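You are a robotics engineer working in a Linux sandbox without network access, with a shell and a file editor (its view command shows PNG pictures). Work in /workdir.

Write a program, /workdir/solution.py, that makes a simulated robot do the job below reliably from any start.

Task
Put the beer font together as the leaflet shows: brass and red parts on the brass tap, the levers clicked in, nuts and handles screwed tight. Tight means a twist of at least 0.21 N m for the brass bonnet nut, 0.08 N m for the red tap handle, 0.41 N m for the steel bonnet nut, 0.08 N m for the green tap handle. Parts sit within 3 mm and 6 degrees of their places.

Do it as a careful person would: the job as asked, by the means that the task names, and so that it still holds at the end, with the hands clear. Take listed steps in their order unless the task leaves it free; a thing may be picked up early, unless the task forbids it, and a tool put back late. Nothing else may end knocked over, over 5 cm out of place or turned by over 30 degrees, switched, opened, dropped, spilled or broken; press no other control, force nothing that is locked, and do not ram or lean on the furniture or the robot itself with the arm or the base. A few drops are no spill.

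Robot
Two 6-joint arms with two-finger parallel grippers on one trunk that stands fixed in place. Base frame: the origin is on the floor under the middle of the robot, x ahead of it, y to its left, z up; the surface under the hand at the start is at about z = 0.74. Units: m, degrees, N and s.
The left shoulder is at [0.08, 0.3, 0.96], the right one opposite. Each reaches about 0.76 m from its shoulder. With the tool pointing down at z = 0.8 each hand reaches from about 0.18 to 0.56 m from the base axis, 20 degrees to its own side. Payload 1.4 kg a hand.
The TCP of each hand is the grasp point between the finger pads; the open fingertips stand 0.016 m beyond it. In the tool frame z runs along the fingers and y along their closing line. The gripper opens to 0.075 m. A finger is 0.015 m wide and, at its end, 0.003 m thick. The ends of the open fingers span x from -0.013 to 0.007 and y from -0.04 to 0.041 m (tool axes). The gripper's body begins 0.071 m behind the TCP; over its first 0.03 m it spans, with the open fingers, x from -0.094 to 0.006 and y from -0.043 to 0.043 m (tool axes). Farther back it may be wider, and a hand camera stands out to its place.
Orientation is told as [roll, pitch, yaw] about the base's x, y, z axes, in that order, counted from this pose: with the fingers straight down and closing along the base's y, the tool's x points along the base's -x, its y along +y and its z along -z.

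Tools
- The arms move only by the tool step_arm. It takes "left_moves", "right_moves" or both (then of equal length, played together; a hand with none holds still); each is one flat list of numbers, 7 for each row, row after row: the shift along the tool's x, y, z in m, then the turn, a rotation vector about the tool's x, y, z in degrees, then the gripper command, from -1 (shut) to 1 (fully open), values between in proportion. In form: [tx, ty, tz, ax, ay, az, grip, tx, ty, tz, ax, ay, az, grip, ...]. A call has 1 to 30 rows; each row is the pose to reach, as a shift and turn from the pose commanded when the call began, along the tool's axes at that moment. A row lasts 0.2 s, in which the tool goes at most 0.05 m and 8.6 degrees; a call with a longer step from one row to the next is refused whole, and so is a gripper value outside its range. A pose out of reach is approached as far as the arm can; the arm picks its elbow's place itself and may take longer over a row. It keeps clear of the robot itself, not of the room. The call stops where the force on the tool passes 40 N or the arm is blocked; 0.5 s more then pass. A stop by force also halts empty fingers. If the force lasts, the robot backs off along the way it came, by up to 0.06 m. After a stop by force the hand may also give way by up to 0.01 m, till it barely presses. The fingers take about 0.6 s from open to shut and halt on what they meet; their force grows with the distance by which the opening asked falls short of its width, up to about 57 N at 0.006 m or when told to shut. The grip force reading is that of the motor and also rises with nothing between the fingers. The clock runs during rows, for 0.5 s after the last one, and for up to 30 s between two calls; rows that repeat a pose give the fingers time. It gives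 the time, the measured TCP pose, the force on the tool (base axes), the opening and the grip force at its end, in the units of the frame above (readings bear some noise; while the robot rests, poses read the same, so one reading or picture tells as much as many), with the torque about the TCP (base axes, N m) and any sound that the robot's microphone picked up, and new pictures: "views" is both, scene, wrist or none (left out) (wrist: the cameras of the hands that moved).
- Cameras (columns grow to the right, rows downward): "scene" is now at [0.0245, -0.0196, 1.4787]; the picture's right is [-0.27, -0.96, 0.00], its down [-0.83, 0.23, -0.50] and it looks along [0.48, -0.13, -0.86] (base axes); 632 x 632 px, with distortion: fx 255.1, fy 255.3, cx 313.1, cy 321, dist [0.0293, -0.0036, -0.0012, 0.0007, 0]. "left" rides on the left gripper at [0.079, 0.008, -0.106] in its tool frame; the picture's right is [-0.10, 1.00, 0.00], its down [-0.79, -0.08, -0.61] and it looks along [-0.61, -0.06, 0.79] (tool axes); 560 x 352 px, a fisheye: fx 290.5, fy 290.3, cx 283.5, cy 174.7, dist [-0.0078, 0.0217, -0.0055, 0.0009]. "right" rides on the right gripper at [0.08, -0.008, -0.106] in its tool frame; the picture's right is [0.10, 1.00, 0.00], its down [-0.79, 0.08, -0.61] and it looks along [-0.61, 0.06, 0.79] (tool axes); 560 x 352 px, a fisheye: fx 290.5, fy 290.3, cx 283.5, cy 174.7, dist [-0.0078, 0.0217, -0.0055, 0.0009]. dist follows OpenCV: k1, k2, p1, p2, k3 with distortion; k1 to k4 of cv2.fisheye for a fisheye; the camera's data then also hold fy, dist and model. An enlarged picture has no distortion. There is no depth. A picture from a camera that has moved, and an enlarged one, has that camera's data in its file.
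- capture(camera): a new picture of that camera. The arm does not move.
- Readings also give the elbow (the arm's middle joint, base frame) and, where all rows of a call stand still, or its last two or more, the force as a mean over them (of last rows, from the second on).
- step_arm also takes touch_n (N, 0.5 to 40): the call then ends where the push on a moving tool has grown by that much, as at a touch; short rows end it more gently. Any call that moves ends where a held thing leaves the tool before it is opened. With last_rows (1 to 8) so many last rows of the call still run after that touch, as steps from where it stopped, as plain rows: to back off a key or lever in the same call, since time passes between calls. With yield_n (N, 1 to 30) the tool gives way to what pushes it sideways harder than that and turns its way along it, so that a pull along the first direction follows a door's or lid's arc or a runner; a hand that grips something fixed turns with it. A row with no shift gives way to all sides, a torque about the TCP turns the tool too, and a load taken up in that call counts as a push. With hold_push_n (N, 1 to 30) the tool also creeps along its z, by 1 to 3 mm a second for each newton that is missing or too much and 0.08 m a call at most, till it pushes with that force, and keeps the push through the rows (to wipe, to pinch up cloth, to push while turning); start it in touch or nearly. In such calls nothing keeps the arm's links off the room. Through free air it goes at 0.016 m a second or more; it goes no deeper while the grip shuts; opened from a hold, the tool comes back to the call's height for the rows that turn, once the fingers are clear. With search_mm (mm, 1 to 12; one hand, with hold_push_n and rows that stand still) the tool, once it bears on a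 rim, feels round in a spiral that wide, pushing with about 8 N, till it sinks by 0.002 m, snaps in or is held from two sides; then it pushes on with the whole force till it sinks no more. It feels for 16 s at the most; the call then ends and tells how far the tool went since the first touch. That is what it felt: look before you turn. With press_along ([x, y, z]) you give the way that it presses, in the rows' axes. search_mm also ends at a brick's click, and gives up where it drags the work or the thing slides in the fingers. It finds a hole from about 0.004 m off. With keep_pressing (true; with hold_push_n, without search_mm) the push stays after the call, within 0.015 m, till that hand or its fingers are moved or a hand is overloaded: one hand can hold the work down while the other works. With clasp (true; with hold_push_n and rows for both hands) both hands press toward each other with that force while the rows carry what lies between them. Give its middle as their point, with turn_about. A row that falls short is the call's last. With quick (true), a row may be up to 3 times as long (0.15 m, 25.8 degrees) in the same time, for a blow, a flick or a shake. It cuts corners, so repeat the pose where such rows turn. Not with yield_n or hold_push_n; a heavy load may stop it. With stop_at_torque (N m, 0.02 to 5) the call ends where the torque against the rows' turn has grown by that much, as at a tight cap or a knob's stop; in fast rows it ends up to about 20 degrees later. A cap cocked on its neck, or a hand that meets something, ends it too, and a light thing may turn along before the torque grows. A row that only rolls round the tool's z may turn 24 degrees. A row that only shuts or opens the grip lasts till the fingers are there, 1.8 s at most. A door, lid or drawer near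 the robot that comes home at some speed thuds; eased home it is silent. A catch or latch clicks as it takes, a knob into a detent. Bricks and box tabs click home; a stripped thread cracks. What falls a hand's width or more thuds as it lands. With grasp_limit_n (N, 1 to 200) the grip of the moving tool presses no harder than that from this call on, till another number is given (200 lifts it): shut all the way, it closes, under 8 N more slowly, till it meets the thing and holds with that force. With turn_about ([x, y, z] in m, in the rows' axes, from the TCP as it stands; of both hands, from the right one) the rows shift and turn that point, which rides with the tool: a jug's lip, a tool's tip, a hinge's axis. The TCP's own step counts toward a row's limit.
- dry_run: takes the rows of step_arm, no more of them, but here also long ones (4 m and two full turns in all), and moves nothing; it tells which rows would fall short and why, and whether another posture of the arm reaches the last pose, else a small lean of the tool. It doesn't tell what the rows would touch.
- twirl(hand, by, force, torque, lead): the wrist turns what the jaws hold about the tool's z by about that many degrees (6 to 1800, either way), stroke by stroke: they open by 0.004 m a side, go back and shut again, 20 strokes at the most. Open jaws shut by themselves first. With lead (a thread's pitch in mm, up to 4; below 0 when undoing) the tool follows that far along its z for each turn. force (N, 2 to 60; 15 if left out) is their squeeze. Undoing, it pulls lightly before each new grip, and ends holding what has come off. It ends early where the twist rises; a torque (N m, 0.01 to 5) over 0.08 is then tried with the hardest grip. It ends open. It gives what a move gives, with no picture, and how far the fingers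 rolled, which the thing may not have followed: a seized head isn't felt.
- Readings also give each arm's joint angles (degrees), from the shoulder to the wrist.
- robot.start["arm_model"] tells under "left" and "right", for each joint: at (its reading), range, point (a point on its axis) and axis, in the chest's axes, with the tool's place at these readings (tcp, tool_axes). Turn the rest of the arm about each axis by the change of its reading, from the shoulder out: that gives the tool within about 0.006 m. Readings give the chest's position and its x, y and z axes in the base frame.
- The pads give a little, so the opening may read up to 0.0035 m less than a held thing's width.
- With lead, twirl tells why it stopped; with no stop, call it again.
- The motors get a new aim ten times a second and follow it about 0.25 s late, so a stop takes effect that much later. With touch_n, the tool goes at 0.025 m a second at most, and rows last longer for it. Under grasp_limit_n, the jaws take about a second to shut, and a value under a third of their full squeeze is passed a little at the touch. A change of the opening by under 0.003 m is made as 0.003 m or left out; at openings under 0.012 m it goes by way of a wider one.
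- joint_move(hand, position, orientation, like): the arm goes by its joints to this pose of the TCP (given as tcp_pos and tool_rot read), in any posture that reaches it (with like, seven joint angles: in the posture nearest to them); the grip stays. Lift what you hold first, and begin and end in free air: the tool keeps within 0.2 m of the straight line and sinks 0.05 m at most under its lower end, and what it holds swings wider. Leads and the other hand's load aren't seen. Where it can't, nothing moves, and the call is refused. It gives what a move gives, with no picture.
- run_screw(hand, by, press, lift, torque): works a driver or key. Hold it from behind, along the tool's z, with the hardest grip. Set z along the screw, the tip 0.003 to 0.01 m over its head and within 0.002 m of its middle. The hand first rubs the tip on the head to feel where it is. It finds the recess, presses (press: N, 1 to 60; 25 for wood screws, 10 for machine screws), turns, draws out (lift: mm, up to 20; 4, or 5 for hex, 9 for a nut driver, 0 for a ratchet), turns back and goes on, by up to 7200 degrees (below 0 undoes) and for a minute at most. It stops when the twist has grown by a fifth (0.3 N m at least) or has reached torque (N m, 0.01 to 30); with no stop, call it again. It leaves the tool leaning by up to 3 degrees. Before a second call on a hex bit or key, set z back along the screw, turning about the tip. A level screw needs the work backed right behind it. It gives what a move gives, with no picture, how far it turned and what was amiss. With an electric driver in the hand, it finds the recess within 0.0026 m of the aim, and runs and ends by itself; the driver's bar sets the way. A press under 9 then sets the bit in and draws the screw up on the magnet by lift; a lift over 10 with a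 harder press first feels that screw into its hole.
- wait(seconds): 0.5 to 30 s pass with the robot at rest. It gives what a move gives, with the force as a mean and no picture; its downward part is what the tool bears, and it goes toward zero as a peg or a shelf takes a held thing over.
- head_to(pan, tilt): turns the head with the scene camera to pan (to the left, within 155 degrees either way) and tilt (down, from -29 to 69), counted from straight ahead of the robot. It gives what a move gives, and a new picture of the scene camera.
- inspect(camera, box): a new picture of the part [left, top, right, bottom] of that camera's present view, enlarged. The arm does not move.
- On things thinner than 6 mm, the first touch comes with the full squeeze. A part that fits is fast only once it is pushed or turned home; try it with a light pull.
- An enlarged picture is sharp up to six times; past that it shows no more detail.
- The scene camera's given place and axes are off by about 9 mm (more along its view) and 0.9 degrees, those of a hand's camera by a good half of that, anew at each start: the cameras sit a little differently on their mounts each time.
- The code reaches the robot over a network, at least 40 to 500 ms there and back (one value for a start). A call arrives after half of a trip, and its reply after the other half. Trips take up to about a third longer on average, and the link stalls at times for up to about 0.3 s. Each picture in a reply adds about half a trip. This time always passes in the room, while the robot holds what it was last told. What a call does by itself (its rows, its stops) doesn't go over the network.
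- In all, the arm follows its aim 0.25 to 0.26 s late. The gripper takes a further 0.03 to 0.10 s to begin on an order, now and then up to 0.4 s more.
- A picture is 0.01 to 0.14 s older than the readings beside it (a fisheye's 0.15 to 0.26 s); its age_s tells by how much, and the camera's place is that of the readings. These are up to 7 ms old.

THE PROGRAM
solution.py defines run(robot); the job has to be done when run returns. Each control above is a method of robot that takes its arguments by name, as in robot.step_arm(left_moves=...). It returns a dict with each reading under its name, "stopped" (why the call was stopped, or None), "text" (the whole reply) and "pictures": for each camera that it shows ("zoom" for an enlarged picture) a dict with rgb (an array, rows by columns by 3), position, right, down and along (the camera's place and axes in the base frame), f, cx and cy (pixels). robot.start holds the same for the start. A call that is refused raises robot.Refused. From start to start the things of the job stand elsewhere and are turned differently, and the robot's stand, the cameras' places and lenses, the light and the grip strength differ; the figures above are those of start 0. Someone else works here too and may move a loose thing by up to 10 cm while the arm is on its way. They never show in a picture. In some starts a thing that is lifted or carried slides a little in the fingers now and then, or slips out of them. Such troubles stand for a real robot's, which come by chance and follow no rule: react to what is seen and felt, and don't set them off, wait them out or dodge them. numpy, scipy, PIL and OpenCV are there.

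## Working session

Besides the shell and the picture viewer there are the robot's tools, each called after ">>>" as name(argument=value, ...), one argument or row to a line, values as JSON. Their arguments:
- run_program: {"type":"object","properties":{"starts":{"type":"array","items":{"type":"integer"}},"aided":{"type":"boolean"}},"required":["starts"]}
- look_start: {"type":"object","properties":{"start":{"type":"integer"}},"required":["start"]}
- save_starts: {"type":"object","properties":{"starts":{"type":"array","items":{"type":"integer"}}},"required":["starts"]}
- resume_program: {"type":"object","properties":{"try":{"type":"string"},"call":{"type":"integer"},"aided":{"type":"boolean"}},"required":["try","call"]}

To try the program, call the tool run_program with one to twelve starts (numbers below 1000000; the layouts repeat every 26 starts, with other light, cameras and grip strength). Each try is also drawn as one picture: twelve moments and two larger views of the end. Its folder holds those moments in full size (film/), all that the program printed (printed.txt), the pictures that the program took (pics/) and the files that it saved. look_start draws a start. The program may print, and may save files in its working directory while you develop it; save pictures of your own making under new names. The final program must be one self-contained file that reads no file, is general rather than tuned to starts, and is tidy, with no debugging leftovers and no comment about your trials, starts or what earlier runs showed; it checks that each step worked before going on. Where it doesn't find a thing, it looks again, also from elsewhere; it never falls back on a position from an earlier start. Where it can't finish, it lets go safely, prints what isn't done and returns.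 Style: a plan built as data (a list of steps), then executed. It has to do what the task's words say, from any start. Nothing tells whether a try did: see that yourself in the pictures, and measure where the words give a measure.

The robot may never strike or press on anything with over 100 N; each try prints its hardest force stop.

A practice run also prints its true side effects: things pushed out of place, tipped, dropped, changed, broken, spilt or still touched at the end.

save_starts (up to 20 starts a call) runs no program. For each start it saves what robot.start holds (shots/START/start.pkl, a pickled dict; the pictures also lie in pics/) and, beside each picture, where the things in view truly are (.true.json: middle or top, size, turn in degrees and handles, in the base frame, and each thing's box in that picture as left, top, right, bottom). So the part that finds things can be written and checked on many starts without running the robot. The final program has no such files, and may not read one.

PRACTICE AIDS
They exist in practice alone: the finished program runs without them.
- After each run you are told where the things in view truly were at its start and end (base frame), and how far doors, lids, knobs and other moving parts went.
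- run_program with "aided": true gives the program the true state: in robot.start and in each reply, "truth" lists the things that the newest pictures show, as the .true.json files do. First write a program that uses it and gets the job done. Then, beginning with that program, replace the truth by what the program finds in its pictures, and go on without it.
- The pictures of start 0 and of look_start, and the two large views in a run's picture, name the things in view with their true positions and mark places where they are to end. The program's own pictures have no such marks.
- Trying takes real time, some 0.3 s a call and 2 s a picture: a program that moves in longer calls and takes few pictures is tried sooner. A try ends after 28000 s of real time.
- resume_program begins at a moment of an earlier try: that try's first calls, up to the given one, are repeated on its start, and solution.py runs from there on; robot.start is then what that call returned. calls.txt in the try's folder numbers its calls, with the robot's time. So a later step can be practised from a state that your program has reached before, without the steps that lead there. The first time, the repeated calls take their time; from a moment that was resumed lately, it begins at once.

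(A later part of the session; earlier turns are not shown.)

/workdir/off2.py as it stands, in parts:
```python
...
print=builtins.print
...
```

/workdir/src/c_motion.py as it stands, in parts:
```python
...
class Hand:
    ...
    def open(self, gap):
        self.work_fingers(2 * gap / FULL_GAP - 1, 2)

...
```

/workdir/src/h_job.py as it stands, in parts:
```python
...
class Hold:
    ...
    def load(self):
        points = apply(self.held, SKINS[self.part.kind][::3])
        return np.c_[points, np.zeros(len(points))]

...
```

```bash
cd /workdir && sed -n 1,330p src/h_job.py
```

```text
# ---------------------------------------------------------------------------------------------- the job

PARKED = {'left': pose([0.25, 0.55, 1.0], tool_axes(50 * DEG, 0)), 'right': pose([0.25, -0.55, 1.0], tool_axes(-50 * DEG, 0))}
FINE = (1.2 * MM, 0.5 * MM, 0.2 * MM)
ATTEMPTS = 8


def across(view, point):
    """Axes at a point whose z is a camera's line of sight."""
    return along(point, point - view.position)[:3, :3]


@dataclass
class Hold:
    """A part in a hand. Error is where the hand is seen to be at the tap, less where it is reckoned to be."""
    part: Part
    way: Way
    held: np.ndarray
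    error: np.ndarray
    lead: np.ndarray = 0.0
    troubles: int = 0

    @property
    def frame(self):
        return shifted(self.way.hand.tool @ self.held, self.error)

    @property
    def load(self):
        points = apply(self.held, SKINS[self.part.kind][::3])
        return np.c_[points, np.zeros(len(points))]

    def tool_for(self, frame, rise=0.0):
        return shifted(frame @ inverse(self.held), UP * rise - self.error)


class Job:
    """The steps of the plan, and what they share."""

    def __init__(self, robot):
        self.link = Link(robot)
        self.calibration = Calibration({side: Arm(robot.start, side) for side in PARKED})
        self.hands = [Hand(self.link, side, self.calibration) for side in PARKED]
        self.scene, self.head, self.hold, self.calibrated, self.attempt = Scene(), None, None, False, 0

    # ------------------------------------------------------------------ moving about

    def other(self, hand):
        return self.hands[hand is self.hands[0]]

    def busy(self, hand):
        return self.hold is not None and self.hold.way.hand is hand

    def make_room(self, hand, tools):
        """Park the other arm if it is near any of these poses."""
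        other = self.other(hand)
        with_it, without = (hand.clearance(tools, hand.gap, solids) for solids in (other.solids(), []))
        if (with_it < np.minimum(without, 25 * MM)).any() and not self.busy(other):
            self.park(other)

    def travel(self, hand, goal, solids=None, margin=15 * MM):
        """Take a hand, with what it holds, along a free way to a pose."""
        other = self.other(hand)
        solids = self.scene.solids() if solids is None else solids
        load = self.hold.load if self.busy(hand) else None
        way = hand.route(goal, hand.gap, solids + other.solids(), load, margin)
        if way is None and not self.busy(other) and not self.parked(other):
            way = other.route(PARKED[other.side], other.gap, self.scene.solids() + hand.solids())
            if way is not None:
                unhindered(other.follow(way))
                way = hand.route(goal, hand.gap, solids + other.solids(), load, margin)
        if way is None:
            way = hand.route(goal, hand.gap, solids + other.solids(), load, margin / 2)
        if way is None:
            raise Trouble('there is no free way')
        unhindered(hand.follow(way))

    def parked(self, hand):
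        return np.linalg.norm((hand.tool - PARKED[hand.side])[:3, 3]) < 40 * MM

    def park(self, *hands):
        for hand in hands:
            if not self.parked(hand):
                self.travel(hand, PARKED[hand.side])

    # ------------------------------------------------------------------ getting to know the bench

    def prepare(self):
        """Find the font, calibrate both arms against the grain of the bench, and find the parts."""
        scene = self.scene
        if self.head is None:
            for hand in self.hands:
                hand.move(shifted(hand.tool, UP * 0.08), 0.04)
                hand.move(PARKED[hand.side], 0.04)
            self.head = Head(self.link, self.calibration)
        scene.find_font(self.head)
        scene.map_bench(self.head, 1 * MM)
        solids = scene.solids() + [block(scene.font, (-250, -600, 0), (200, 600, 105))]
        for hand in self.hands:
            self.sight_bench_from(hand, calibration_poses(hand, scene, solids + self.other(hand).solids(), 16), solids)
        if self.calibration.fit(self.head.lens.told) > 0.8:
            self.calibration.sights.clear()
            raise Trouble('the pictures of the hands and of the head disagree')
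        self.calibrated = True
        scene.find_font(self.head)
        scene.survey(self.head)

    def sight_bench_from(self, hand, tools, solids, wanted=9):
        """Collect sights of the bench from the first of some poses, the nearest each time, and from further ones if need be.

        The fingertips are in all of these pictures, and show how the camera sits on the hand.
        """
        waiting, spare, views = list(tools[:wanted]), list(tools[wanted:]), []
        while waiting:
            tool = waiting.pop(int(np.argmin(abs(hand.joints(np.array(waiting)) - hand.q).sum(1))))
            self.travel(hand, tool, solids, 25 * MM)
            self.link.pause()
            view = hand.look()
            sight = sight_bench(self.scene.bench, view)
            if sight:
                self.calibration.sights.append((hand.side, hand.q, view, *sight))
                view.frame, view.screens = hand.mount, []
                views.append(view)
            elif spare:
                waiting.append(spare.pop(0))
        self.travel(hand, PARKED[hand.side], solids, 25 * MM)
        if len(views) < 6:
            raise Trouble(f'the {hand.side} camera sees too little of the bench')
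        tips, _ = fit(views, fingertips(hand.gap), np.eye(4), freedom((4, 4, 5), axes=hand.mount[:3, :3]), blurs=(2.5 * MM, 1 * MM, 0.3 * MM), pull=0.001)
        self.calibration.tips[hand.side] = hand.mount, (inverse(hand.mount) @ tips)[:3, 3]

    # ------------------------------------------------------------------ on the bench

    def overlook(self, spot, distance, slope, without=()):
        """Bring a hand's camera to bear on a spot of the bench. Returns that hand, or None."""
        self.park(*self.hands)
        for hand in self.hands[::1 if spot[1] > 0 else -1]:
            tool, merit = overlook_pose(hand, spot, self.scene.solids(without) + self.other(hand).solids(), distance, slope)
            if merit > 0.25:
                hand.open(FULL_GAP)
                self.travel(hand, tool)
                self.link.pause()
                return hand
        return None

    def look_again(self, part):
        """Search the bench with the hands' cameras for a part that the head doesn't find."""
        scene, part.upset = self.scene, True
        for side in (0.16, -0.16, 0.4, -0.4):
            spot = apply(scene.font, [-0.02, side, 0])
            hand = self.overlook(spot, 0.36, 75 * DEG)
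            if hand is None:
                continue
            views = [hand.look(spot + [x, y, 0], 0.13) for x in (-0.1, 0.1) for y in (-0.1, 0.1)]
            if scene.choose(part, scene.lying_loose(part, BenchMap(views, spot, (0.21, 0.21), 0.8 * MM, scene.area())), 0.25):
                return
        raise Trouble('it is not found')

    def spot_on_bench(self, hand, part, frame):
        """The pose of a part that lies under a hand, near a guess."""
        self.link.pause()
        middle = MIDDLES[part.kind]
        view = hand.look(apply(frame, middle), 0.025 + middle[2])
        ray = unit(apply(frame, middle) - view.position)
        side = unit(np.cross(UP, ray))
        up = np.cross(ray, side)
        deep = np.array([1, 1, 0.2]) * up
        ways = [np.r_[3.5 * MM * side, 0, 0, 0], np.r_[3 * MM * deep / (deep @ up), 0, 0, 0]]
        fits = []
        for guess in [frame] + look_alikes(part, frame):
            turns = [3 * DEG * UP, (2 - 2 * part.squat) * DEG * guess[:3, 1]] if abs(guess[2, 2]) < 0.7 else []
            rows = ways + [np.r_[0, 0, 0, turn] for turn in turns if turn.any()]
            fits.append(fit([view], part.shape, guess, rows, middle, (1.4 * MM, 0.6 * MM, 0.25 * MM), cover=self.scene.things([part]), pull=0.008))
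        found, score = max(fits, key=lambda item: item[1] + 0.03 * (item is fits[0]))
        if score < 0.3:
            self.scene.refute(part)
            raise Trouble('it is not where it was seen')
        return found

    def look_closely(self, part):
        """See from near by which way up a part lies."""
        hand = self.overlook(part.middle, 0.2, 45 * DEG, [part])
        if hand is not None:
            self.scene.settle(part, self.spot_on_bench(hand, part, part.frame), hand.camera(hand.tool)[:3, 3])

    def fetch(self, part):
        """Pick a part up, unless it turns out to lie otherwise than its grip was chosen for."""
        if part.frame is None:
            self.look_again(part)
        if part.upset and part.squat:
            self.look_closely(part)
        way = Planner(self.hands, self.scene, part, self.attempt).way()
        if not way.merit:
            self.scene.refute(part)
            raise Trouble('no hand can take it')
        hand, grip = way.hand, way.grip
        rise = HOVER * upward(way.source @ grip.tool)
        hand.open(grip.opening)
        self.make_room(hand, shifted(way.source @ grip.tool, [0 * rise, rise]))
        self.travel(hand, shifted(way.source @ grip.tool, rise))
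        for _ in range(3):
            hand.come_down(shifted(way.source @ grip.tool, rise))
            frame = self.spot_on_bench(hand, part, way.source)
            if np.linalg.norm(rotation_vector(frame[:3, :3] @ way.source[:3, :3].T)) > 25 * DEG:
                self.scene.settle(part, frame, hand.camera(hand.tool)[:3, 3])
                return
            change, way.source = np.linalg.norm(apply(frame - way.source, grip.tool[:3, 3])), frame
            if change < 4 * MM:
                break
        goal = way.source @ grip.tool
        hand.come_down(shifted(goal, 0.6 * rise), hand.lead)
        hand.move(goal, 8 * MM)
        if np.linalg.norm((hand.tool - goal)[:3, 3]) > 2 * MM:
            hand.move(goal)
        self.grasp(part, way, way.source)
        hand.move(shifted(hand.tool, UP * 40 * MM), 8 * MM)
        self.check_hold()

    def grasp(self, part, way, frame):
        """Close the fingers on a part that is in a pose."""
        hand, grip = way.hand, way.grip
        hand.squeeze(FITTINGS[part.kind].squeeze)
        if abs(hand.gap - grip.width) > 5 * MM:
            self.scene.refute(part)
            raise Trouble('the fingers did not close on it')
        held = shifted(inverse(grip.tool), (inverse(hand.tool) @ frame @ grip.tool)[:3, 3] * [1, 0, 1])
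        part.frame, self.hold = None, Hold(part, way, held, np.zeros(3))

    def check_hold(self):
        hold = self.hold
        if abs(hold.way.hand.gap - hold.way.grip.width) > 5 * MM:
            self.hold, hold.part.upset = None, True
            raise Trouble('it slipped from the fingers')

    def lay_down(self, frame):
        """Set the held part down on the bench in a pose, and let it come to rest between the fingers."""
        hold = self.hold
        hand, part = hold.way.hand, hold.part
        hold.error = np.zeros(3)
        goal = hold.tool_for(frame, 0.5 * MM)
        above = shifted(goal, UP * HOVER)
        self.make_room(hand, np.array([goal, above]))
        self.travel(hand, above)
        hand.come_down(above)
        self.check_hold()
        hand.move(goal, 6 * MM)
        part.frame, part.way, self.hold = frame, None, None
        hand.open(hold.way.grip.width + 4 * MM)
        self.link.pause()
        hand.open(hold.way.grip.opening)
        hand.move(shifted(hand.tool, HOVER * upward(hand.tool)), 10 * MM)

    # ------------------------------------------------------------------ at the tap

    def post_spotter(self, hand, part, frame):
        """Bring the idle hand's camera to bear on a part at the tap. Returns that hand, or the head if it can't."""
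        spotter = self.other(hand)
        tool = spotter_pose(spotter, hand, self.scene, part, frame, self.attempt)
        if tool is None:
            return self.head
        if not np.allclose(tool, spotter.tool):
            self.travel(spotter, tool, margin=20 * MM)
        return spotter

    def register(self, view, part, frame):
        """Shift a picture's camera till the tap appears where it is reckoned to be; the part, at a pose, covers some of it."""
        mount, shape, cover = self.scene.mount(part), self.scene.stack(part), [(part.shape, frame)] + self.scene.things_round(part)
        axes, grid = across(view, mount[:3, 3]), np.array(list(itertools.product(np.arange(-9, 9.1, 0.6), repeat=2)))
        guesses = shifted(mount, grid * MM @ axes.T[:2])
        scores = Match(view, shape, mount, 1.5 * MM, cover).score(guesses, 0.6 * MM) - 0.0005 * (grid ** 2).sum(1)
        found, score = fit([view], shape, guesses[scores.argmax()], freedom((0.4, 0.4, 2), (0, 0, 0.5), axes), blurs=FINE[1:], cover=cover)
        if score < 0.2:
            raise Trouble('the tap is not clearly in sight')
        shift = axes[:, :2] @ axes.T[:2] @ (mount - found)[:3, 3]
        view.shift(shift)
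        return shift

    def focus(self, part, frame):
        """The middle and the half size of what a picture of a part at the tap has to show."""
        low = self.scene.mount(part)[:3, 3] - UP * 30 * MM
        high = frame[:3, 3] + UP * max(min(2 * MIDDLES[part.kind][2], 60 * MM), low[2] + 68 * MM - frame[2, 3])
        return (low + high) / 2, 0.5 * (high - low)[2] + 12 * MM

    def observe(self, spotter, size=1.5):
        """See where the held part is against its place on the tap; size is how far off the hand may be, in millimetres.

        The hand's own camera tells two directions, and the spotter's the one along the first one's line of sight.
        Between the flat pads the part can only slide or swing, which is believed if it fits clearly better.
        """
        hold, scene = self.hold, self.scene
        hand, part = hold.way.hand, hold.part
        self.link.pause()
        self.check_hold()
        own, side = (eye.look(*self.focus(part, hold.frame)) for eye in (hand, spotter))
        own.shift(hold.error)
        hold.error = hold.error + self.register(own, part, hold.frame)
        side.screens = screens = hand.screens(shifted(hand.tool, hold.error))
        self.register(side, part, hold.frame)
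        side.screens = screens
        pinch, fits = UP * apply(hold.way.grip.tool, [0, 0, 9 * MM])[2], []
        deeper = freedom((0, 0, size), axes=across(own, scene.mount(part)[:3, 3]))
        for slide, swing, blurs in ((0.4, (0.6, 0.8, 0.6), FINE), (2.5, (1.5, 6, 1.5), (2 * MM, *FINE))):
            ways = [np.r_[freedom((slide, 0, slide), swing, hand.tool[:3, :3]), share * deeper] for share in (0, 1)]
            fits.append(fit([own, side], part.shape, hold.frame, ways, pinch, blurs, cover=[(scene.stack(part), scene.mount(part))] + scene.things_round(part)))
        (in_hand, frame), score = max(fits, key=lambda item: item[1] + 0.04 * (item is fits[0]))
        if score < 0.2:
            raise Trouble('it is not clearly seen in the hand')
        hold.error = hold.error + (frame - in_hand)[:3, 3]
        hold.held = inverse(shifted(hand.tool, hold.error)) @ frame
        return inverse(hold.way.target) @ frame

    def line_up(self, spotter):
        """Bring the held part upright and in line, just over where it enters."""
        hold = self.hold
        hand, fitting, leads = hold.way.hand, FITTINGS[hold.part.kind], []
        for _ in range(4):
            hand.come_down(hold.tool_for(hold.way.target, fitting.entry + 4 * MM), np.mean(leads or [hold.lead], 0))
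            leads.append(hand.lead)
            seen = self.observe(spotter)
            if np.linalg.norm(apply(seen, UP * fitting.hole)[:2]) < 0.8 * MM and seen[2, 2] > np.cos(2.5 * DEG):
                break

    def lower(self, height, step):
        """Take the held part straight down to a height over the tap."""
        hold = self.hold
        hold.way.hand.move(shifted(hold.way.hand.tool, UP * (height - (hold.frame - hold.way.target)[2, 3])), step)

    def thread_on(self, spotter):
        """Lower the held part till it has entered, lining it up anew whenever it is held up."""
```

```bash
cd /workdir && sed -n 331,620p src/h_job.py
```

```text
        hold = self.hold
        hand, fitting = hold.way.hand, FITTINGS[hold.part.kind]
        for attempt in range(5):
            self.line_up(spotter)
            self.lower(fitting.entry - 5 * MM, 2 * MM)
            seen = self.observe(spotter)
            if seen[2, 3] > fitting.entry - 2.5 * MM and np.linalg.norm(apply(seen, UP * fitting.hole)[:2]) < 2.5 * MM:
                hand.press(wiggle(2, 2 + attempt / 2))
                seen = self.observe(spotter)
            if seen[2, 3] < fitting.entry - 2.5 * MM:
                return
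        raise Trouble('it does not go on')

    def slide_home(self, spotter):
        """Take a part that has entered down to where it is let go."""
        fitting = FITTINGS[self.hold.part.kind]
        for attempt in range(3):
            self.lower(fitting.release, 4 * MM)
            if attempt:
                self.hold.way.hand.press(wiggle(2, 1 + attempt))
            if self.observe(spotter)[2, 3] < fitting.release + 2 * MM:
                self.let_go()
                return
        raise Trouble('it does not go all the way on')

    def click_in(self):
        """Push a lever that has entered home till it snaps. If nothing is heard, it has to stand a pull."""
        self.link.sounds.clear()
        self.lower(FITTINGS['lever'].seat, 4 * MM)
        for force in (6, 10, 14, 18, 22):
            if 'snap' not in ' '.join(self.link.sounds):
                self.hold.way.hand.press(wiggle(force, 1.5))
        if 'snap' in ' '.join(self.link.sounds):
            self.let_go()
        else:
            self.lift_off()
        if self.hold is not None:
            raise Trouble('it does not click in')

    def let_go(self):
        """Leave the held part on the tap."""
        hold, self.hold = self.hold, None
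        hand, part = hold.way.hand, hold.part
        part.frame, part.fitted = shifted(hold.way.target, UP * resting_height(part)), True
        hand.open(hold.way.grip.width + 16 * MM)
        hand.move(hand.tool @ RETREAT, 10 * MM)

    def lift_off(self):
        """Raise the held part clear of the tap if it is on it. If it doesn't come along, it is left there."""
        hold = self.hold
        hand, below = hold.way.hand, (hold.way.target - hold.frame)[:3, 3] + UP * FITTINGS[hold.part.kind].ready
        if hold.way.to_tap and np.linalg.norm(below[:2]) < 20 * MM and below[2] > 0:
            start, aim = hand.tool, hand.arm.solve(hand.aim)
            hand.follow(line(start, shifted(start, UP * below[2]), 4 * MM), hand.lead)
            if (hand.tool - start)[2, 3] < below[2] - 18 * MM:
                hand.send([aim])
                self.let_go()

    def put_on(self):
        """Carry the held part to its tap, put it on, let go and see that it is there."""
        hold = self.hold
        hand, part, target, fitting = hold.way.hand, hold.part, hold.way.target, FITTINGS[hold.part.kind]
        ready = hold.tool_for(target, fitting.ready)
        self.make_room(hand, np.array([ready, hold.tool_for(target, fitting.release) @ RETREAT]))
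        part.way = hold.way
        self.travel(hand, shifted(ready, UP * 8 * MM))
        hand.come_down(ready)
        hold.lead = hand.lead
        self.check_hold()
        spotter = self.post_spotter(hand, part, hold.frame)
        self.observe(spotter, 3)
        self.thread_on(spotter)
        if part.kind == 'lever':
            self.click_in()
        else:
            self.slide_home(spotter)
        self.confirm(part, [hand, spotter], resting_height(part))

    def height_on_tap(self, part, eyes, lowest, highest):
        """How high a part is seen on its tap, and how well it fits the pictures there."""
        mount, views, fits = self.scene.mount(part), [], []
        self.link.pause()
        for eye in eyes:
            views.append(eye.look(*self.focus(part, shifted(mount, UP * highest))))
            views[-1].screens += [screen for hand in self.hands if hand is not eye for screen in hand.screens(hand.tool)]
            self.register(views[-1], part, shifted(mount, UP * lowest))
        for height in np.arange(lowest, highest, 2 * MM):
            ways = freedom((0.4, 0.4, 0.5), (1.5, 1.5, 0))
            fits.append(fit(views, part.shape, shifted(mount, UP * height), ways, blurs=FINE[1:], cover=[(self.scene.stack(part), mount)] + self.scene.things_round(part)))
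        found, score = max(fits, key=lambda item: item[1] + 0.04 * (item is fits[0]))
        return (found - mount)[2, 3], score

    def confirm(self, part, eyes, height):
        seen, score = self.height_on_tap(part, eyes, height, height + 9 * MM)
        if score < 0.15 or seen > height + 2 * MM:
            raise Trouble('it is not seen in its place')
        part.way = None

    def look_on_tap(self, part):
        """After a mishap at the tap, see whether the part is on it. If it may not be home, take hold of it again."""
        way, fitting, rest = part.way, FITTINGS[part.kind], resting_height(part)
        hand, tool = way.hand, way.target @ way.grip.tool
        hand.open(way.grip.width + 16 * MM)
        self.travel(hand, shifted(tool, UP * fitting.entry) @ RETREAT)
        eyes = [hand, self.post_spotter(hand, part, shifted(way.target, UP * rest))]
        height, score = self.height_on_tap(part, eyes, rest, fitting.entry + 3 * MM)
        if score > 0.36 or part.fitted:
            part.frame = shifted(way.target, UP * height)
            part.fitted = height < rest + 2 * MM and (part.fitted or part.kind != 'lever')
            if not part.fitted:
                hand.move(shifted(tool, UP * height) @ RETREAT)
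                hand.move(shifted(tool, UP * height), 10 * MM)
                self.grasp(part, way, part.frame)
                self.lift_off()
        part.way = None

    def fit(self, kind, tap):
        """Put a part on its tap, if need be by way of a spot on the bench where it can be gripped anew."""
        part = self.scene.parts[kind, tap]
        if part.way is not None and self.hold is None:
            self.look_on_tap(part)
        for _ in range(12):
            if part.fitted:
                return
            if self.hold is None:
                self.fetch(part)
            elif self.hold.way.to_tap:
                self.put_on()
            else:
                self.lay_down(self.hold.way.target)
        raise Trouble('there is no good grip on it')

    # ------------------------------------------------------------------ screwing

    def embrace(self, part):
        """Bring open fingers round a part on its tap, and see from both ends of their stroke where its axis is.

        Returns the hand, its poses along the stroke, a point on the axis, and the lead that makes up for the arm's sag.
        """
        mount = self.scene.mount(part)[:3, 3]
        hand, held, headings = stroke_plan(self.hands, self.scene, part)
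        arc = pose(part.frame[:3, 3], about(2, headings)) @ held
        hand.open(THREADS[part.kind, part.tap].width + 22 * MM)
        self.make_room(hand, arc)
        self.travel(hand, arc[0] @ RETREAT)
        unhindered(hand.follow(shifted(line(hand.tool, arc[0], 10 * MM), UP * 2 * MM)))
        rows, shifts, leads = [], [], []
        for way in (arc, arc[::-1]):
            unhindered(hand.follow(shifted(way, UP * 2 * MM)))
            self.link.pause()
            view = hand.look(*self.focus(part, part.frame))
            rows.append(across(view, mount).T[:2])
            shifts.append(rows[-1] @ self.register(view, part, part.frame))
            leads.append(hand.lead)
        error = np.linalg.lstsq(np.concatenate(rows + [0.2 * np.eye(3)]), np.concatenate(shifts + [np.zeros(3)]), rcond=None)[0]
        return hand, shifted(arc, -error - UP * (part.frame[2, 3] - mount[2])), mount - error, np.mean(leads, 0)

    def screw(self, kind, tap):
        """Run a part down its thread stroke by stroke, backing it off if it jams on the way, and tighten it."""
        part, fitting, thread = self.scene.parts[kind, tap], FITTINGS[kind], THREADS[kind, tap]
        hand, arc, centre, lead = self.embrace(part)
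        mount, depth = self.scene.mount(part), fitting.release - fitting.seat
        sink = depth / (2 * np.pi * thread.turns) * np.linalg.norm(rotation_vector(inverse(arc[0])[:3, :3] @ arc[:, :3, :3]), axis=1)
        height, twists, jams = (part.frame - mount)[2, 3], [], 0
        for count in range(int(2 * depth / sink[-1]) + 4):
            stroke = shifted(arc, UP * (height - sink[:, None] - (count < 2) * 1.5 * MM))
            stop = self.turn(hand, thread, stroke, lead)
            height = max(height - sink[np.linalg.norm(stroke - hand.tool, axis=(1, 2)).argmin()], fitting.seat)
            part.frame = shifted(mount, UP * height)
            jams = jams + 1 if stop and height > fitting.seat + 0.4 * depth else 0
            if jams == 2:
                self.turn(hand, thread, stroke[::-1], lead)
                height, jams = min(height + sink[-1], fitting.release), 0
            elif height == fitting.seat or stop and not jams:
                squeeze = thread.squeezes[min(len(twists) + 1, len(thread.squeezes) - 1)]
                twists.append(self.tighten(hand, thread, squeeze, shifted(arc[0], UP * height), centre, lead))
                if twists[-1] > thread.aim or len(twists) > 2 and min(twists[-2:]) > thread.needed + 0.1:
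                    break
        else:
            raise Trouble('it does not get tight')
        hand.move(hand.tool @ RETREAT, 10 * MM)
        self.confirm(part, [hand, self.post_spotter(hand, part, part.frame)], fitting.seat)

    def turn(self, hand, thread, stroke, lead):
        """One quick stroke with a light grip. Returns whether the twist cut it short."""
        unhindered(hand.follow(stroke[0], lead))
        hand.squeeze(thread.squeezes[0])
        if abs(hand.gap - thread.width) > 5 * MM:
            raise Trouble('the fingers did not close on it')
        stop = hand.follow(stroke[1:], lead, stop_at_torque=thread.stop)
        hand.open(thread.width + 12 * MM)
        return bool(stop)

    def tighten(self, hand, thread, squeeze, tool, centre, lead):
        """Turn on in small steps with a firm grip. Returns the greatest twist that was read over two steps running."""
        unhindered(hand.follow(tool, lead))
        hand.squeeze(squeeze)
        before = greatest = 0.0
        for angle in np.radians(range(3, 43, 3)):
            stop = hand.follow([turned(tool, centre, about(2, -angle))] * 2, lead)
            twist = (hand.reading('wrist_torque') + np.cross(hand.tool[:3, 3] - centre, hand.reading('contact_force')))[2]
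            before, greatest = twist, max(greatest, min((before + twist) / 2, before + 0.1))
            if stop or greatest > thread.aim:
                break
        hand.open(thread.width + 14 * MM)
        return greatest

    # ------------------------------------------------------------------ the whole

    def finish(self):
        self.park(*self.hands)

    def bear(self, action, *arguments):
        """Do something; returns the trouble that it ran into, or None."""
        try:
            action(*arguments)
        except Exception as trouble:
            return trouble
        return None

    def withdraw(self, hand):
        """Open a hand that carries nothing, and take it away."""
        if hand.grip == -1 and not self.busy(hand):
            hand.open(hand.gap + 16 * MM)
        if not self.parked(hand) and hand.clearance(hand.tool[None], hand.gap, self.scene.solids())[0] < 15 * MM:
            hand.move(hand.tool @ RETREAT, 10 * MM)

    def recover(self, giving_up):
        """Get ready for another attempt: keep a held part once; otherwise put it back, clear the view and look anew."""
        if self.hold is not None:
            self.bear(self.lift_off)
        if self.hold is not None:
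            self.hold.troubles += 1
            if self.hold.troubles == 1 and not giving_up:
                return
            self.bear(self.lay_down, self.hold.way.source)
        for action in (self.withdraw, self.park, self.park) if self.scene.font is not None else ():
            for hand in self.hands:
                self.bear(action, hand)
        if self.calibrated and not giving_up:
            self.bear(self.scene.survey, self.head)

    def execute(self, plan):
        for done, (action, *arguments) in enumerate(plan):
            for self.attempt in range(ATTEMPTS):
                trouble = self.bear(getattr(self, action), *arguments)
                if trouble is None:
                    break
                print(f'{describe(action, *arguments)}: {trouble}')
                self.recover(self.attempt == ATTEMPTS - 1)
            else:
                print('Not done: ' + '; '.join(describe(*step) for step in plan[done:]))
                return
        print('The beer font is put together.')


def resting_height(part):
    """Where a part comes to rest on its tap when it is let go."""
    return FITTINGS[part.kind].release if part.screwed else FITTINGS[part.kind].seat


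def wiggle(down, sideways):
    """Forces that push down while they circle twice."""
    angles = np.linspace(0, 4 * np.pi, 9)
    return [(0, 0, -down)] + list(np.c_[sideways * np.cos(angles), sideways * np.sin(angles), np.full(9, -down)]) + [(0, 0, -down)]


def describe(action, *part):
    return f'{action} the {Part(*part)}' if part else action


TAP_STEPS = [('fit', 'lever'), ('fit', 'ring'), ('fit', 'nut'), ('screw', 'nut'), ('fit', 'collar'), ('fit', 'handle'), ('screw', 'handle')]
PLAN = [
    ('prepare',),
    ('fit', 'badge', 'brass'),
    ('fit', 'badge', 'steel'),
    *[(action, kind, tap) for tap in ('brass', 'steel') for action, kind in TAP_STEPS],
    ('finish',),
]


def run(robot):
    Job(robot).execute(PLAN)
```

```bash
cd /workdir && cat dev.py && cat ed.py && ls runs && cat turns.py
```

```text
# ---- dev helpers
import pickle,sys,time,os
from PIL import Image
np.set_printoptions(precision=1,suppress=True,linewidth=220)
LOG=[];BASE=[0];OUT=[];SHOTS=[];FITS=[]
_print=print
def note(*a):
    OUT.append(' '.join(['[%d]'%(BASE[0]+len(LOG))]+[str(x) for x in a]))
def print(*a,**k): note('PRINT',*a);_print(OUT[-1][:110])
_call=Link.call
def _logged(self,control,**a):
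    r=_call(self,control,**a)
    d={k:v for k,v in r.items() if k not in('pictures','arm_model')}
    d['call']=control;d['args']=a;LOG.append(d)
    odd=[l for l in r['text'].split('\n') if l.startswith(('heard','stopped','the ')) or 'out of reach' in l]
    if odd: note('  !!',control,' | '.join(odd)[:200])
    return r
Link.call=_logged
def draw2(v,items,size=330):
    im=(255*(v.rgb/255.)**0.75).astype(np.uint8)
    for (shape,frame),c in zip(items,((0,255,255),(255,0,255),(255,255,0))):
        p,t=visible_edges(shape,frame,v.position,2*MM);p=apply(frame,p);p=p[~screened(v.screens,p,v.position)]
        for u in v.project(p): cv2.circle(im,tuple(int(x) for x in np.round(np.clip(u,-9,9999)*16)),18,c,-1,cv2.LINE_AA,4)
    if v.frame[2,1]>0: im=im[::-1,::-1]
    return cv2.resize(im,(size,size),interpolation=cv2.INTER_AREA)
_fit=fit
def fit(views,shape,frame,ways,centre=(0,0,0),*a,**k):
    t=time.process_time();P0,s=_fit(views,shape,frame,ways,centre,*a,**k);P=P0 if P0.ndim==2 else P0[-1];who=sys._getframe(1)
    if who.f_code.co_name.startswith('<'): who=who.f_back
    who=who.f_code.co_name
    if who not in('lying_loose','find_holders','on_holders','find_font'):
        enc=lambda sh:[(type(p).__name__,{k:v for k,v in p.__dict__.items() if k!='section'}) for p in sh]
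        if all(type(v) is View for v in views): FITS.append(dict(n=BASE[0]+len(LOG),who=who,views=[v.__dict__|dict(rgb=int(v.rgb.sum(dtype=np.int64)),fields={},screens=[s.astype(np.float32) for s in v.screens]) for v in views],shape=enc(shape),frame=frame,ways=ways,centre=centre,a=a,cover=[(enc(s),f) for s,f in k.get('cover',())[:1]],P=P,s=s))
        note('    fit',who,'%.2f'%s,'d',(apply(P,centre)-apply(frame,centre))*1000,'r',rotation_vector(P[:3,:3]@frame[:3,:3].T)/DEG,'%.1fs'%(time.process_time()-t))
        if who not in('register','sight_bench_from') and (who!='height_on_tap' or not sys._getframe(1).f_locals['fits']) and (who!='observe' or not sys._getframe(1).f_locals['fits'] or s>sys._getframe(1).f_locals['fits'][0][1]+0.04):
            for i,v in enumerate(views):
                im=draw2(v,[(shape,P0 if P0.ndim==2 else P0[i])]+list(k.get('cover',()))[:1]*(who!='spot_on_bench'));cv2.putText(im,'%d %s %.2f'%(BASE[0]+len(LOG),who,s),(3,12),0,0.42,(255,255,0),1,cv2.LINE_AA);SHOTS.append((BASE[0]+len(LOG),cv2.imencode('.jpg',im[...,::-1])[1]))
    return P0,s
NAMES={'badge':'beer badge','lever':'tap lever','ring':'bearing ring','nut':'bonnet nut','collar':'collar','handle':'tap handle'}
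def true_of(job,part,near=None):
    c=[t for t in job.link.readings.get('truth',[]) if t['name']==f'{part.colour} {NAMES[part.kind]}']
    if near is not None: c.sort(key=lambda t:np.linalg.norm(np.array(t['centre'])-near))
    return c[0] if c else None
def tt(job,part,near=None):
    t=true_of(job,part,near);return t and 'true %s yaw %s tilt %s'%(t['centre'],t['yaw'],t['tilt'])
def hl(T): return 'head %.0f lean %.0f side %.0f'%(np.degrees(np.arctan2(-T[0,1],T[1,1])),np.degrees(np.arccos(-T[2,2])),np.degrees(np.arcsin(T[2,1])))
def hook(cls,name,after):
    f=getattr(cls,name)
    def g(self,*a,**k):
        r=f(self,*a,**k);after(self,r,*a,**k);return r
    setattr(cls,name,g)
def _way(p,w): w.hand and note('  way',p.part,w.hand.side,'tap' if w.to_tap else 'REGRASP','m %.2f'%w.merit,'w %.0f'%(w.grip.width*1000),'at',p.part.middle*1000,'take',hl(w.source@w.grip.tool),'leave',hl(w.target@w.grip.tool))
hook(Planner,'way',_way)
def _obs(j,seen,*a):
    h=j.hold.way.hand;rel=j.hold.frame[:3,3]-j.hold.way.target[:3,3]
    note('  seen',rel*1000,'tilt',j.hold.frame[:2,2]/DEG,'err',j.hold.error*1000,'F',h.reading('contact_force'),'gap %.1f'%(h.gap*1000),tt(j,j.hold.part,j.hold.frame[:3,3]))
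hook(Job,'observe',_obs)
hook(Job,'post_spotter',lambda j,r,*a:note('  spotter','head' if r is j.head else hl(r.tool)))
hook(Job,'height_on_tap',lambda j,r,part,eyes,h,*a:note('  on tap %.1f (%.1f) score %.2f'%(r[0]*1000,h*1000,r[1]),tt(j,part,j.scene.mount(part)[:3,3])))
hook(Hand,'squeeze',lambda h,r,f:note('    squeeze',f,'gap %.1f'%(h.gap*1000),'F',h.reading('contact_force'),hl(h.tool)))
hook(Hand,'come_down',lambda h,r,goal,*a:note('    settle miss',(h.tool-goal)[:3,3]*1000,'lead',h.lead/DEG))
hook(Calibration,'fit',lambda c,r,*a:note('  calibration rms %.2f'%r,len(c.sights),'head',c.head*np.r_[[1000]*3,[1/DEG]*3],*[c.seats[s]*np.r_[[1000]*3,[1/DEG]*3] for s in PARKED]))
def _follow(h,r,tools,lead=0,**k):
    if k or (np.ndim(lead) and len(tools)==2 and np.allclose(tools[0],tools[1]) and h.grip==-1):
        F,M=h.reading('contact_force'),h.reading('wrist_torque');note('    turn',hl(h.tool),'F',F,'Mz %.2f'%M[2],'miss',(h.tool-tools[-1])[:3,3]*1000,(r or '')[:50])
hook(Hand,'follow',_follow)
hook(Job,'tighten',lambda j,r,h,*a:note('  tighten %.2f'%r,[(t['name'][-6:],t['yaw']) for t in j.link.readings.get('truth',[]) if t['centre'][2]>0.9 and abs(t['centre'][1]-h.tool[1,3])<0.05 and ('nut' in t['name'] or 'handle' in t['name'])]))
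def _survey(sc,r,head):
    T={}
    for d in LOG[-12:]:
        for t in d.get('truth',[]): T[t['name'],t['centre'][1]>sc.font[1,3] and 'ring' in t['name']]=t
    o=[]
    for p in sc.parts.values():
        if p.fitted: continue
        c=[t for t in T.values() if t['name']==f'{p.colour} {NAMES[p.kind]}']
        if p.frame is None: o.append(f'{p}: NONE');continue
        e=min([p.middle-t['centre'] for t in c],key=np.linalg.norm,default=None)
        o.append(f'{p.tap[0]}{p.kind[:3]} '+('?' if e is None else str(np.round(e*1000).astype(int))))
    note('  survey font',sc.font[:3,3]*1000,len(sc.holders),' '.join(o))
hook(Scene,'survey',_survey)
def save_state(job,k):
    sc=job.scene;b=sc.bench
    pickle.dump(dict(n=BASE[0]+len(LOG),k=k,cal=(job.calibration.head,job.calibration.flex,job.calibration.zeros,job.calibration.seats),font=sc.font,leaflet=sc.leaflet,holders=sc.holders,
        parts={key:(p.frame,p.fitted,p.upset) for key,p in sc.parts.items()},hands=[(h.grip,h.aim,h.mount) for h in job.hands],told=job.head.lens.told,readings={k:v for k,v in job.link.readings.items() if k not in('pictures',)}),open(f'state{k}.pkl','wb'))
    if k==1: save_fixed(job)
def save_fixed(job):
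    b=job.scene.bench;f=b.fields;b.fields={};pickle.dump(dict(bench={k:(v.astype(np.uint8) if k in('rgb','seen') else v) for k,v in b.__dict__.items() if k!='points'},head=job.head.lens.__dict__|dict(fields={}),lenses=[h.lens.__dict__|dict(fields={}) for h in job.hands],arms={s:a.__dict__ for s,a in job.calibration.arms.items()}),open('fixed.pkl','wb'));b.fields=f
def make(cls,d):
    o=object.__new__(cls);o.__dict__.update(d);return o
def load_state(robot,run,k,fixed=None):
    S=pickle.load(open(f'/workdir/runs/{run}/state{k}.pkl','rb'));X=pickle.load(open(f'/workdir/runs/{fixed or run}/fixed.pkl','rb'));BASE[0]=S['n']
    link=make(Link,dict(robot=robot,readings={**S['readings'],**(robot.start if robot else {})},sounds=[]));cal=Calibration({s:make(Arm,d) for s,d in X['arms'].items()});cal.head,cal.flex,cal.zeros,cal.seats=S['cal']
    hands=[make(Hand,dict(link=link,side=s,calibration=cal,arm=cal.arms[s],grip=g,aim=a,mount=m,lens=make(View,l))) for s,(g,a,m),l in zip(PARKED,S['hands'],X['lenses'])]
    sc=Scene();sc.font,sc.leaflet,sc.holders=S['font'],S['leaflet'],S['holders'];b=sc.bench=make(BenchMap,X['bench']);b.points=b.place(np.stack(np.meshgrid(*map(np.arange,b.size)),-1))
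    for key,(f,fitted,*u) in S['parts'].items(): sc.parts[key].frame,sc.parts[key].fitted,sc.parts[key].upset=f,fitted,bool(u and u[0])
    job=make(Job,dict(link=link,calibration=cal,hands=hands,scene=sc,head=make(Head,dict(link=link,calibration=cal,lens=make(View,X['head']))),hold=None,calibrated=True,attempt=0))
    return job
def _step(name):
    f=getattr(Job,name)
    def g(self,*a):
        k=PLAN.index((name,*a));note('STEP',k,describe(name,*a),'clock',self.link.readings['clock'],'cpu %.0f'%time.process_time())
        r=f(self,*a);save_state(self,k+1);flush();return r
    setattr(Job,name,g)
for _n in('prepare','fit','screw','finish'): _step(_n)
def flush():
    open('notes.txt','w').write('\n'.join(OUT)+'\n');pickle.dump(SHOTS,open('shots.pkl','wb'));pickle.dump(FITS,open('fits.pkl','wb'))
def run(robot):
    try: main(robot)
    except Exception:
        import traceback;note(traceback.format_exc());_print(traceback.format_exc()[-600:])
    finally: note('END clock',LOG and LOG[-1].get('clock'),'cpu %.0f'%time.process_time());flush();pickle.dump(LOG,open('log.pkl','wb'))
def truth_now(job):
    job.head.look();return job.link.readings['truth']
def truth_map(run):
    """affine map true -> map frame, from the first survey"""
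    S=pickle.load(open(f'/workdir/runs/{run}/state1.pkl','rb'));L=pickle.load(open(f'/workdir/runs/{run}/log.pkl','rb'))[:S['n']];T={}
    for d in L[-12:]:
        for t in d.get('truth',[]): T[t['name']]=t
    a,b=[],[]
    for (k,tap),(f,*_) in S['parts'].items():
        p=Part(k,tap,f)
        if k!='ring' and f is not None: a.append([*T[f'{p.colour} {NAMES[k]}']['centre'][:2],1]);b.append(p.middle[:2])
    return np.linalg.lstsq(np.array(a),np.array(b),rcond=None)[0]
def set_true(job,part,M,truth):
    c=[t for t in truth if t['name']==f'{part.colour} {NAMES[part.kind]}'];c.sort(key=lambda t:-t['centre'][1]*(1 if part.tap=='brass' else -1));t=c[0]
    xy=np.r_[t['centre'][:2],1]@M;tilt=min((0,90,180),key=lambda a:abs(a-t['tilt']))
    if part.frame is not None and abs(np.degrees(np.arccos(part.frame[2,2]))-tilt)<20: part.frame=shifted(part.frame,np.r_[xy-part.middle[:2],0])
    else: part.frame=shifted(stances(part.kind,[tilt])[0],[*xy,0])
    return t
def _bear(self,action,*a):
    try: action(*a)
    except Exception as e:
        if not isinstance(e,Trouble):
            import traceback;note('EXC',traceback.format_exc()[-500:])
        return e
Job.bear=_bear
def sub(f,a,b):
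    s=open(f).read();assert a in s,(f,a[:60]);open(f,'w').write(s.replace(a,b,1))
def between(f,a,b,new):
    s=open(f).read();i=s.index(a);j=s.index(b,i);open(f,'w').write(s[:i]+new+s[j:])
A,B,C,D,E,F,G,H=['/workdir/src/'+n+'.py' for n in('a_core','b_calib','c_motion','d_vision','e_models','f_scene','g_plan','h_job')]
002_start1
003_start0
005_start0
006_start0
007_start1
007_start2
007_start3
007_start4
007_start5
007_start6
008_start0
009_start0
010_start10
010_start11
010_start12
010_start13
010_start14
010_start15
010_start30
010_start31
010_start32
010_start7
010_start8
010_start9
011_start0
012_start0
013_start0
014_start0
015_start0
016_start0
017_start0
018_start0
019_start0
036_start0
037_start1
037_start2
037_start3
037_start4
037_start5
037_start6
037_start7
037_start9
038_start10
038_start11
038_start12
038_start4
038_start7
038_start8
039_start4
040_start4
041_start4
042_start4
import sys,re
for run in sys.argv[1:]:
    step=None;Y={};out=[];tw={}
    for l in open(f'runs/{run}/notes.txt'):
        m=re.search(r'STEP \d+ (\w+) the (.*) clock',l)
        if m: step=m.groups()
        m=re.search(r'on tap (\S+) .*true \[(.*)\] yaw (\S+) tilt (\S+)',l)
        if m: Y[step]=(float(m[3]),m[4],m[1],m[2])
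        m=re.search(r'  tighten (\S+)',l)
        if m: tw.setdefault(step,[]).append(m[1])
    for (a,p),v in Y.items():
        if a=='screw': out.append('%s %+.0f (%s)'%(p,(Y['fit',p][0]-v[0]+180)%360-180,'/'.join(tw[a,p])))
        elif v[1] not in '01' or 'badge' in p: out.append('%s tilt %s'%(p,v[1]))
    print(run,'; '.join(out))
```

```bash
cd /workdir && cat > t70.py <<'E'
import pickle,glob,numpy as np,re
np.set_printoptions(precision=0,suppress=True,linewidth=200)
for r in sorted(glob.glob('runs/03[678]*')+glob.glob('runs/042*')):
    L=pickle.load(open(r+'/log.pkl','rb'))
    out=[]
    for s in('left','right'):
        q=np.array([d[s+'_joint angles'] for d in L if s+'_joint angles' in d])
        out.append((s,q[:,3].min(),q[:,3].max(),(q[:,3]>150).sum(),(q[:,3]>158).sum()))
    print(r,len(L),out)
E
python3 t70.py; cat off2.py
```

```text
runs/036_start0 170 [('left', np.float64(46.7), np.float64(149.2), np.int64(0), np.int64(0)), ('right', np.float64(60.0), np.float64(151.4), np.int64(18), np.int64(0))]
runs/037_start1 956 [('left', np.float64(51.6), np.float64(151.5), np.int64(14), np.int64(0)), ('right', np.float64(43.5), np.float64(152.7), np.int64(47), np.int64(0))]
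runs/037_start2 1214 [('left', np.float64(49.4), np.float64(145.0), np.int64(0), np.int64(0)), ('right', np.float64(48.9), np.float64(152.8), np.int64(15), np.int64(0))]
runs/037_start3 1118 [('left', np.float64(36.8), np.float64(151.9), np.int64(16), np.int64(0)), ('right', np.float64(45.2), np.float64(142.3), np.int64(0), np.int64(0))]
import glob,os
os.environ['OMP_NUM_THREADS']='1'
for _f in sorted(glob.glob('/workdir/src/[a-x]_*.py'))+['/workdir/dev.py']: exec(compile(open(_f).read(),_f,'exec'))
import builtins
print=builtins.print
def note(*a): print(*a)

import json
def lv(p):
    d=json.load(open(p+'.json'));d['rgb']=np.array(Image.open(p+'.png').convert('RGB'));return View(d)
def load_fits(run,pick=lambda f:True):
    F=[f for f in pickle.load(open(f'/workdir/runs/{run}/fits.pkl','rb')) if pick(f)];want={tuple(np.round(v['centre'],1)) for f in F for v in f['views']};ims={}
    for p in glob.glob(f'/workdir/runs/{run}/pics/*.json'):
        d=json.load(open(p))
        if any(abs(d['cx']-w[0])+abs(d['cy']-w[1])<0.3 for w in want):
            im=np.array(Image.open(p[:-5]+'.png').convert('RGB'));ims[int(im.sum(dtype=np.int64))]=im
    dec=lambda sh:[Lathe(d['corners']/MM,d['frame'],d['smooth']) if t=='Lathe' else Wire(d['corners']/MM) if t=='Wire' else Brick(d['low']/MM,d['high']/MM) for t,d in sh]
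    for f in F:
        f['views']=[make(View,v|dict(rgb=ims[v['rgb']])) for v in f['views']];f['shape']=dec(f['shape']);f['cover']=[(dec(s),x) for s,x in f['cover']]
    return F
def sheet(ims,cols=4,path='/workdir/pics/a.png'):
    size=ims[0].shape[0];c=min(len(ims),cols);W=np.zeros((size*-(-len(ims)//c),size*c,3),np.uint8)
    for k,i in enumerate(ims): W[k//c*size:k//c*size+size,k%c*size:k%c*size+size]=i
    cv2.imwrite(path,W[...,::-1])Traceback (most recent call last):
  File "/workdir/t70.py", line 4, in <module>
    L=pickle.load(open(r+'/log.pkl','rb'))
                  ~~~~^^^^^^^^^^^^^^^^^^^
FileNotFoundError: [Errno 2] No such file or directory: 'runs/037_start4/log.pkl'
```

```bash
cd /workdir && sed -i "s/^    L=pickle.load/    if not __import__('os').path.exists(r+'\/log.pkl'): continue\n    L=pickle.load/" t70.py && python3 t70.py | sed 's/np.float64//g;s/np.int64//g'; cat > t71.py <<'E'
# miss after first descending move in fetch
import pickle,glob,numpy as np,re,os
np.set_printoptions(precision=1,suppress=True,linewidth=200)
M=[]
for r in sorted(glob.glob('runs/03[678]*')+glob.glob('runs/042*')):
    if not os.path.exists(r+'/log.pkl'): continue
    L=pickle.load(open(r+'/log.pkl','rb'))
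    for i,d in enumerate(L):
        if d['call']=='step_arm' and 'grasp_limit_n' in d['args']:
            s='left' if 'left_moves' in d['args'] else 'right'
            if d[s+'_tcp_pos'][2]<0.86:
                j=i
                while L[j]['call']!='inspect': j-=1
                n=i-j
                P=np.array([L[k][s+'_tcp_pos'] for k in range(j,i+1)])*1000
                if n==4: print(r,i,s,'second move',P[3]-P[2],'F',L[j+2][s+'_contact_force'],L[j+3][s+'_contact_force'])
                M.append(n)
print(np.bincount(M))
E
python3 t71.py
```

```text
runs/036_start0 170 [('left', (46.7), (149.2), (0), (0)), ('right', (60.0), (151.4), (18), (0))]
runs/037_start1 956 [('left', (51.6), (151.5), (14), (0)), ('right', (43.5), (152.7), (47), (0))]
runs/037_start2 1214 [('left', (49.4), (145.0), (0), (0)), ('right', (48.9), (152.8), (15), (0))]
runs/037_start3 1118 [('left', (36.8), (151.9), (16), (0)), ('right', (45.2), (142.3), (0), (0))]
runs/037_start5 982 [('left', (46.6), (145.8), (0), (0)), ('right', (43.3), (147.3), (0), (0))]
runs/037_start6 1261 [('left', (37.2), (126.6), (0), (0)), ('right', (28.5), (143.6), (0), (0))]
runs/037_start9 1287 [('left', (49.1), (152.5), (12), (0)), ('right', (47.5), (150.9), (43), (0))]
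runs/038_start10 1116 [('left', (52.6), (150.8), (14), (0)), ('right', (42.5), (163.0), (27), (4))]
runs/038_start11 913 [('left', (46.4), (146.7), (0), (0)), ('right', (48.4), (152.7), (25), (0))]
runs/038_start12 948 [('left', (50.3), (144.6), (0), (0)), ('right', (56.2), (147.5), (0), (0))]
runs/038_start4 990 [('left', (52.3), (151.4), (2), (0)), ('right', (58.9), (152.7), (55), (0))]
runs/038_start7 1025 [('left', (46.8), (141.4), (0), (0)), ('right', (45.3), (128.8), (0), (0))]
runs/038_start8 910 [('left', (43.7), (148.1), (0), (0)), ('right', (46.9), (149.8), (0), (0))]
runs/042_start4 1018 [('left', (54.8), (149.8), (0), (0)), ('right', (52.9), (166.2), (55), (10))]Traceback (most recent call last):
  File "/workdir/t71.py", line 15, in <module>
    P=np.array([L[k][s+'_tcp_pos'] for k in range(j,i+1)])*1000
                ~~~~^^^^^^^^^^^^^^
KeyError: 'right_tcp_pos'
```

```bash
cd /workdir && sed -i "s/for k in range(j,i+1)\])\*1000/if k>j else [0,0,0] for k in range(j,i+1)])*1000/" t71.py && python3 t71.py
```

```text
runs/037_start5 383 right second move [0.4 2.1 0.1] F [-2.2, -0.6, 0.9] [-2.2, -0.3, 0.8]
runs/037_start5 858 right second move [-0.1 -2.  -2.6] F [0.0, -0.2, 0.5] [0.3, 0.4, 0.4]
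runs/037_start6 99 left second move [ 2.1 -1.2 -0.2] F [-0.9, 0.2, 1.3] [1.1, 0.3, 1.1]
runs/037_start9 1090 left second move [-0.5  0.  -0.3] F [-1.3, 2.4, 3.5] [-0.8, 2.0, 5.9]
runs/037_start9 1132 right second move [-0.7  0.9 -2.2] F [-0.4, 0.1, 1.2] [-0.7, -0.1, 0.6]
runs/038_start10 101 right second move [1.2 3.3 2.5] F [-1.2, -1.4, 0.8] [0.6, 1.2, 1.0]
runs/038_start10 432 left second move [ 0.2  0.3 -0.2] F [-1.6, 0.0, 8.4] [-1.8, -4.9, 12.7]
runs/038_start10 689 right second move [ 2.  -0.2  0.8] F [0.3, -0.9, 0.2] [-0.1, -0.5, -0.4]
runs/038_start11 106 left second move [2.1 0.  2.8] F [-2.0, 0.7, 0.7] [-1.6, -0.5, 0.1]
runs/038_start12 412 left second move [ 3.2  0.1 -2.3] F [-1.4, 0.0, 0.2] [-2.2, -0.1, -0.3]
runs/038_start12 843 left second move [ 0.1  0.  -0.4] F [-2.6, 2.6, 6.2] [-1.1, 3.3, 7.6]
runs/038_start4 197 left second move [-0.9  0.1 -1.4] F [-0.6, -0.9, 0.6] [-0.1, -0.4, -0.2]
runs/038_start4 213 left second move [-1.2  0.8 -2.1] F [-0.9, -0.2, -0.4] [-1.0, -0.3, 2.8]
runs/038_start4 481 right second move [-1.2  0.8 -0.3] F [-1.2, -2.4, 3.4] [-0.7, -2.1, 5.0]
runs/038_start4 885 left second move [-0.3 -0.3 -0.6] F [-2.9, 0.1, 13.0] [-2.3, 1.3, 12.0]
runs/038_start8 421 left second move [-0.5 -1.  -2.8] F [-0.4, -0.5, 0.5] [-0.9, 0.6, 0.5]
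runs/042_start4 18 left second move [-2.8  0.1 -2.8] F [2.2, -5.6, 16.7] [3.5, -8.4, 28.0]
runs/042_start4 40 left second move [-0.3  0.4 -0.6] F [-0.9, -0.8, 5.4] [0.2, -2.0, 8.0]
runs/042_start4 78 right second move [-0.1 -0.5 -0.8] F [-2.3, -2.9, 5.5] [-3.4, -5.4, 9.3]
runs/042_start4 95 right second move [ 0.1  0.2 -0.9] F [0.8, -1.7, 5.0] [1.4, -3.9, 9.0]
runs/042_start4 215 right second move [-5.4 -0.8 -1.9] F [0.3, -0.3, 7.8] [-0.1, 0.3, 10.3]
runs/042_start4 488 right second move [-0.1  0.3 -0.2] F [-0.5, -3.3, 6.0] [0.6, -5.2, 10.4]
runs/042_start4 640 left second move [ 0.2  0.4 -1.4] F [-1.4, 3.9, 9.0] [0.8, 5.4, 20.5]
runs/042_start4 673 left second move [ 0.2 -1.9 -0.7] F [-2.2, 2.1, 2.7] [-7.0, 4.6, 9.8]
runs/042_start4 897 left second move [ 0.   0.4 -0.5] F [-1.8, 1.1, 9.1] [-2.2, 0.1, 16.3]
[  0   0   0 170  25]
```

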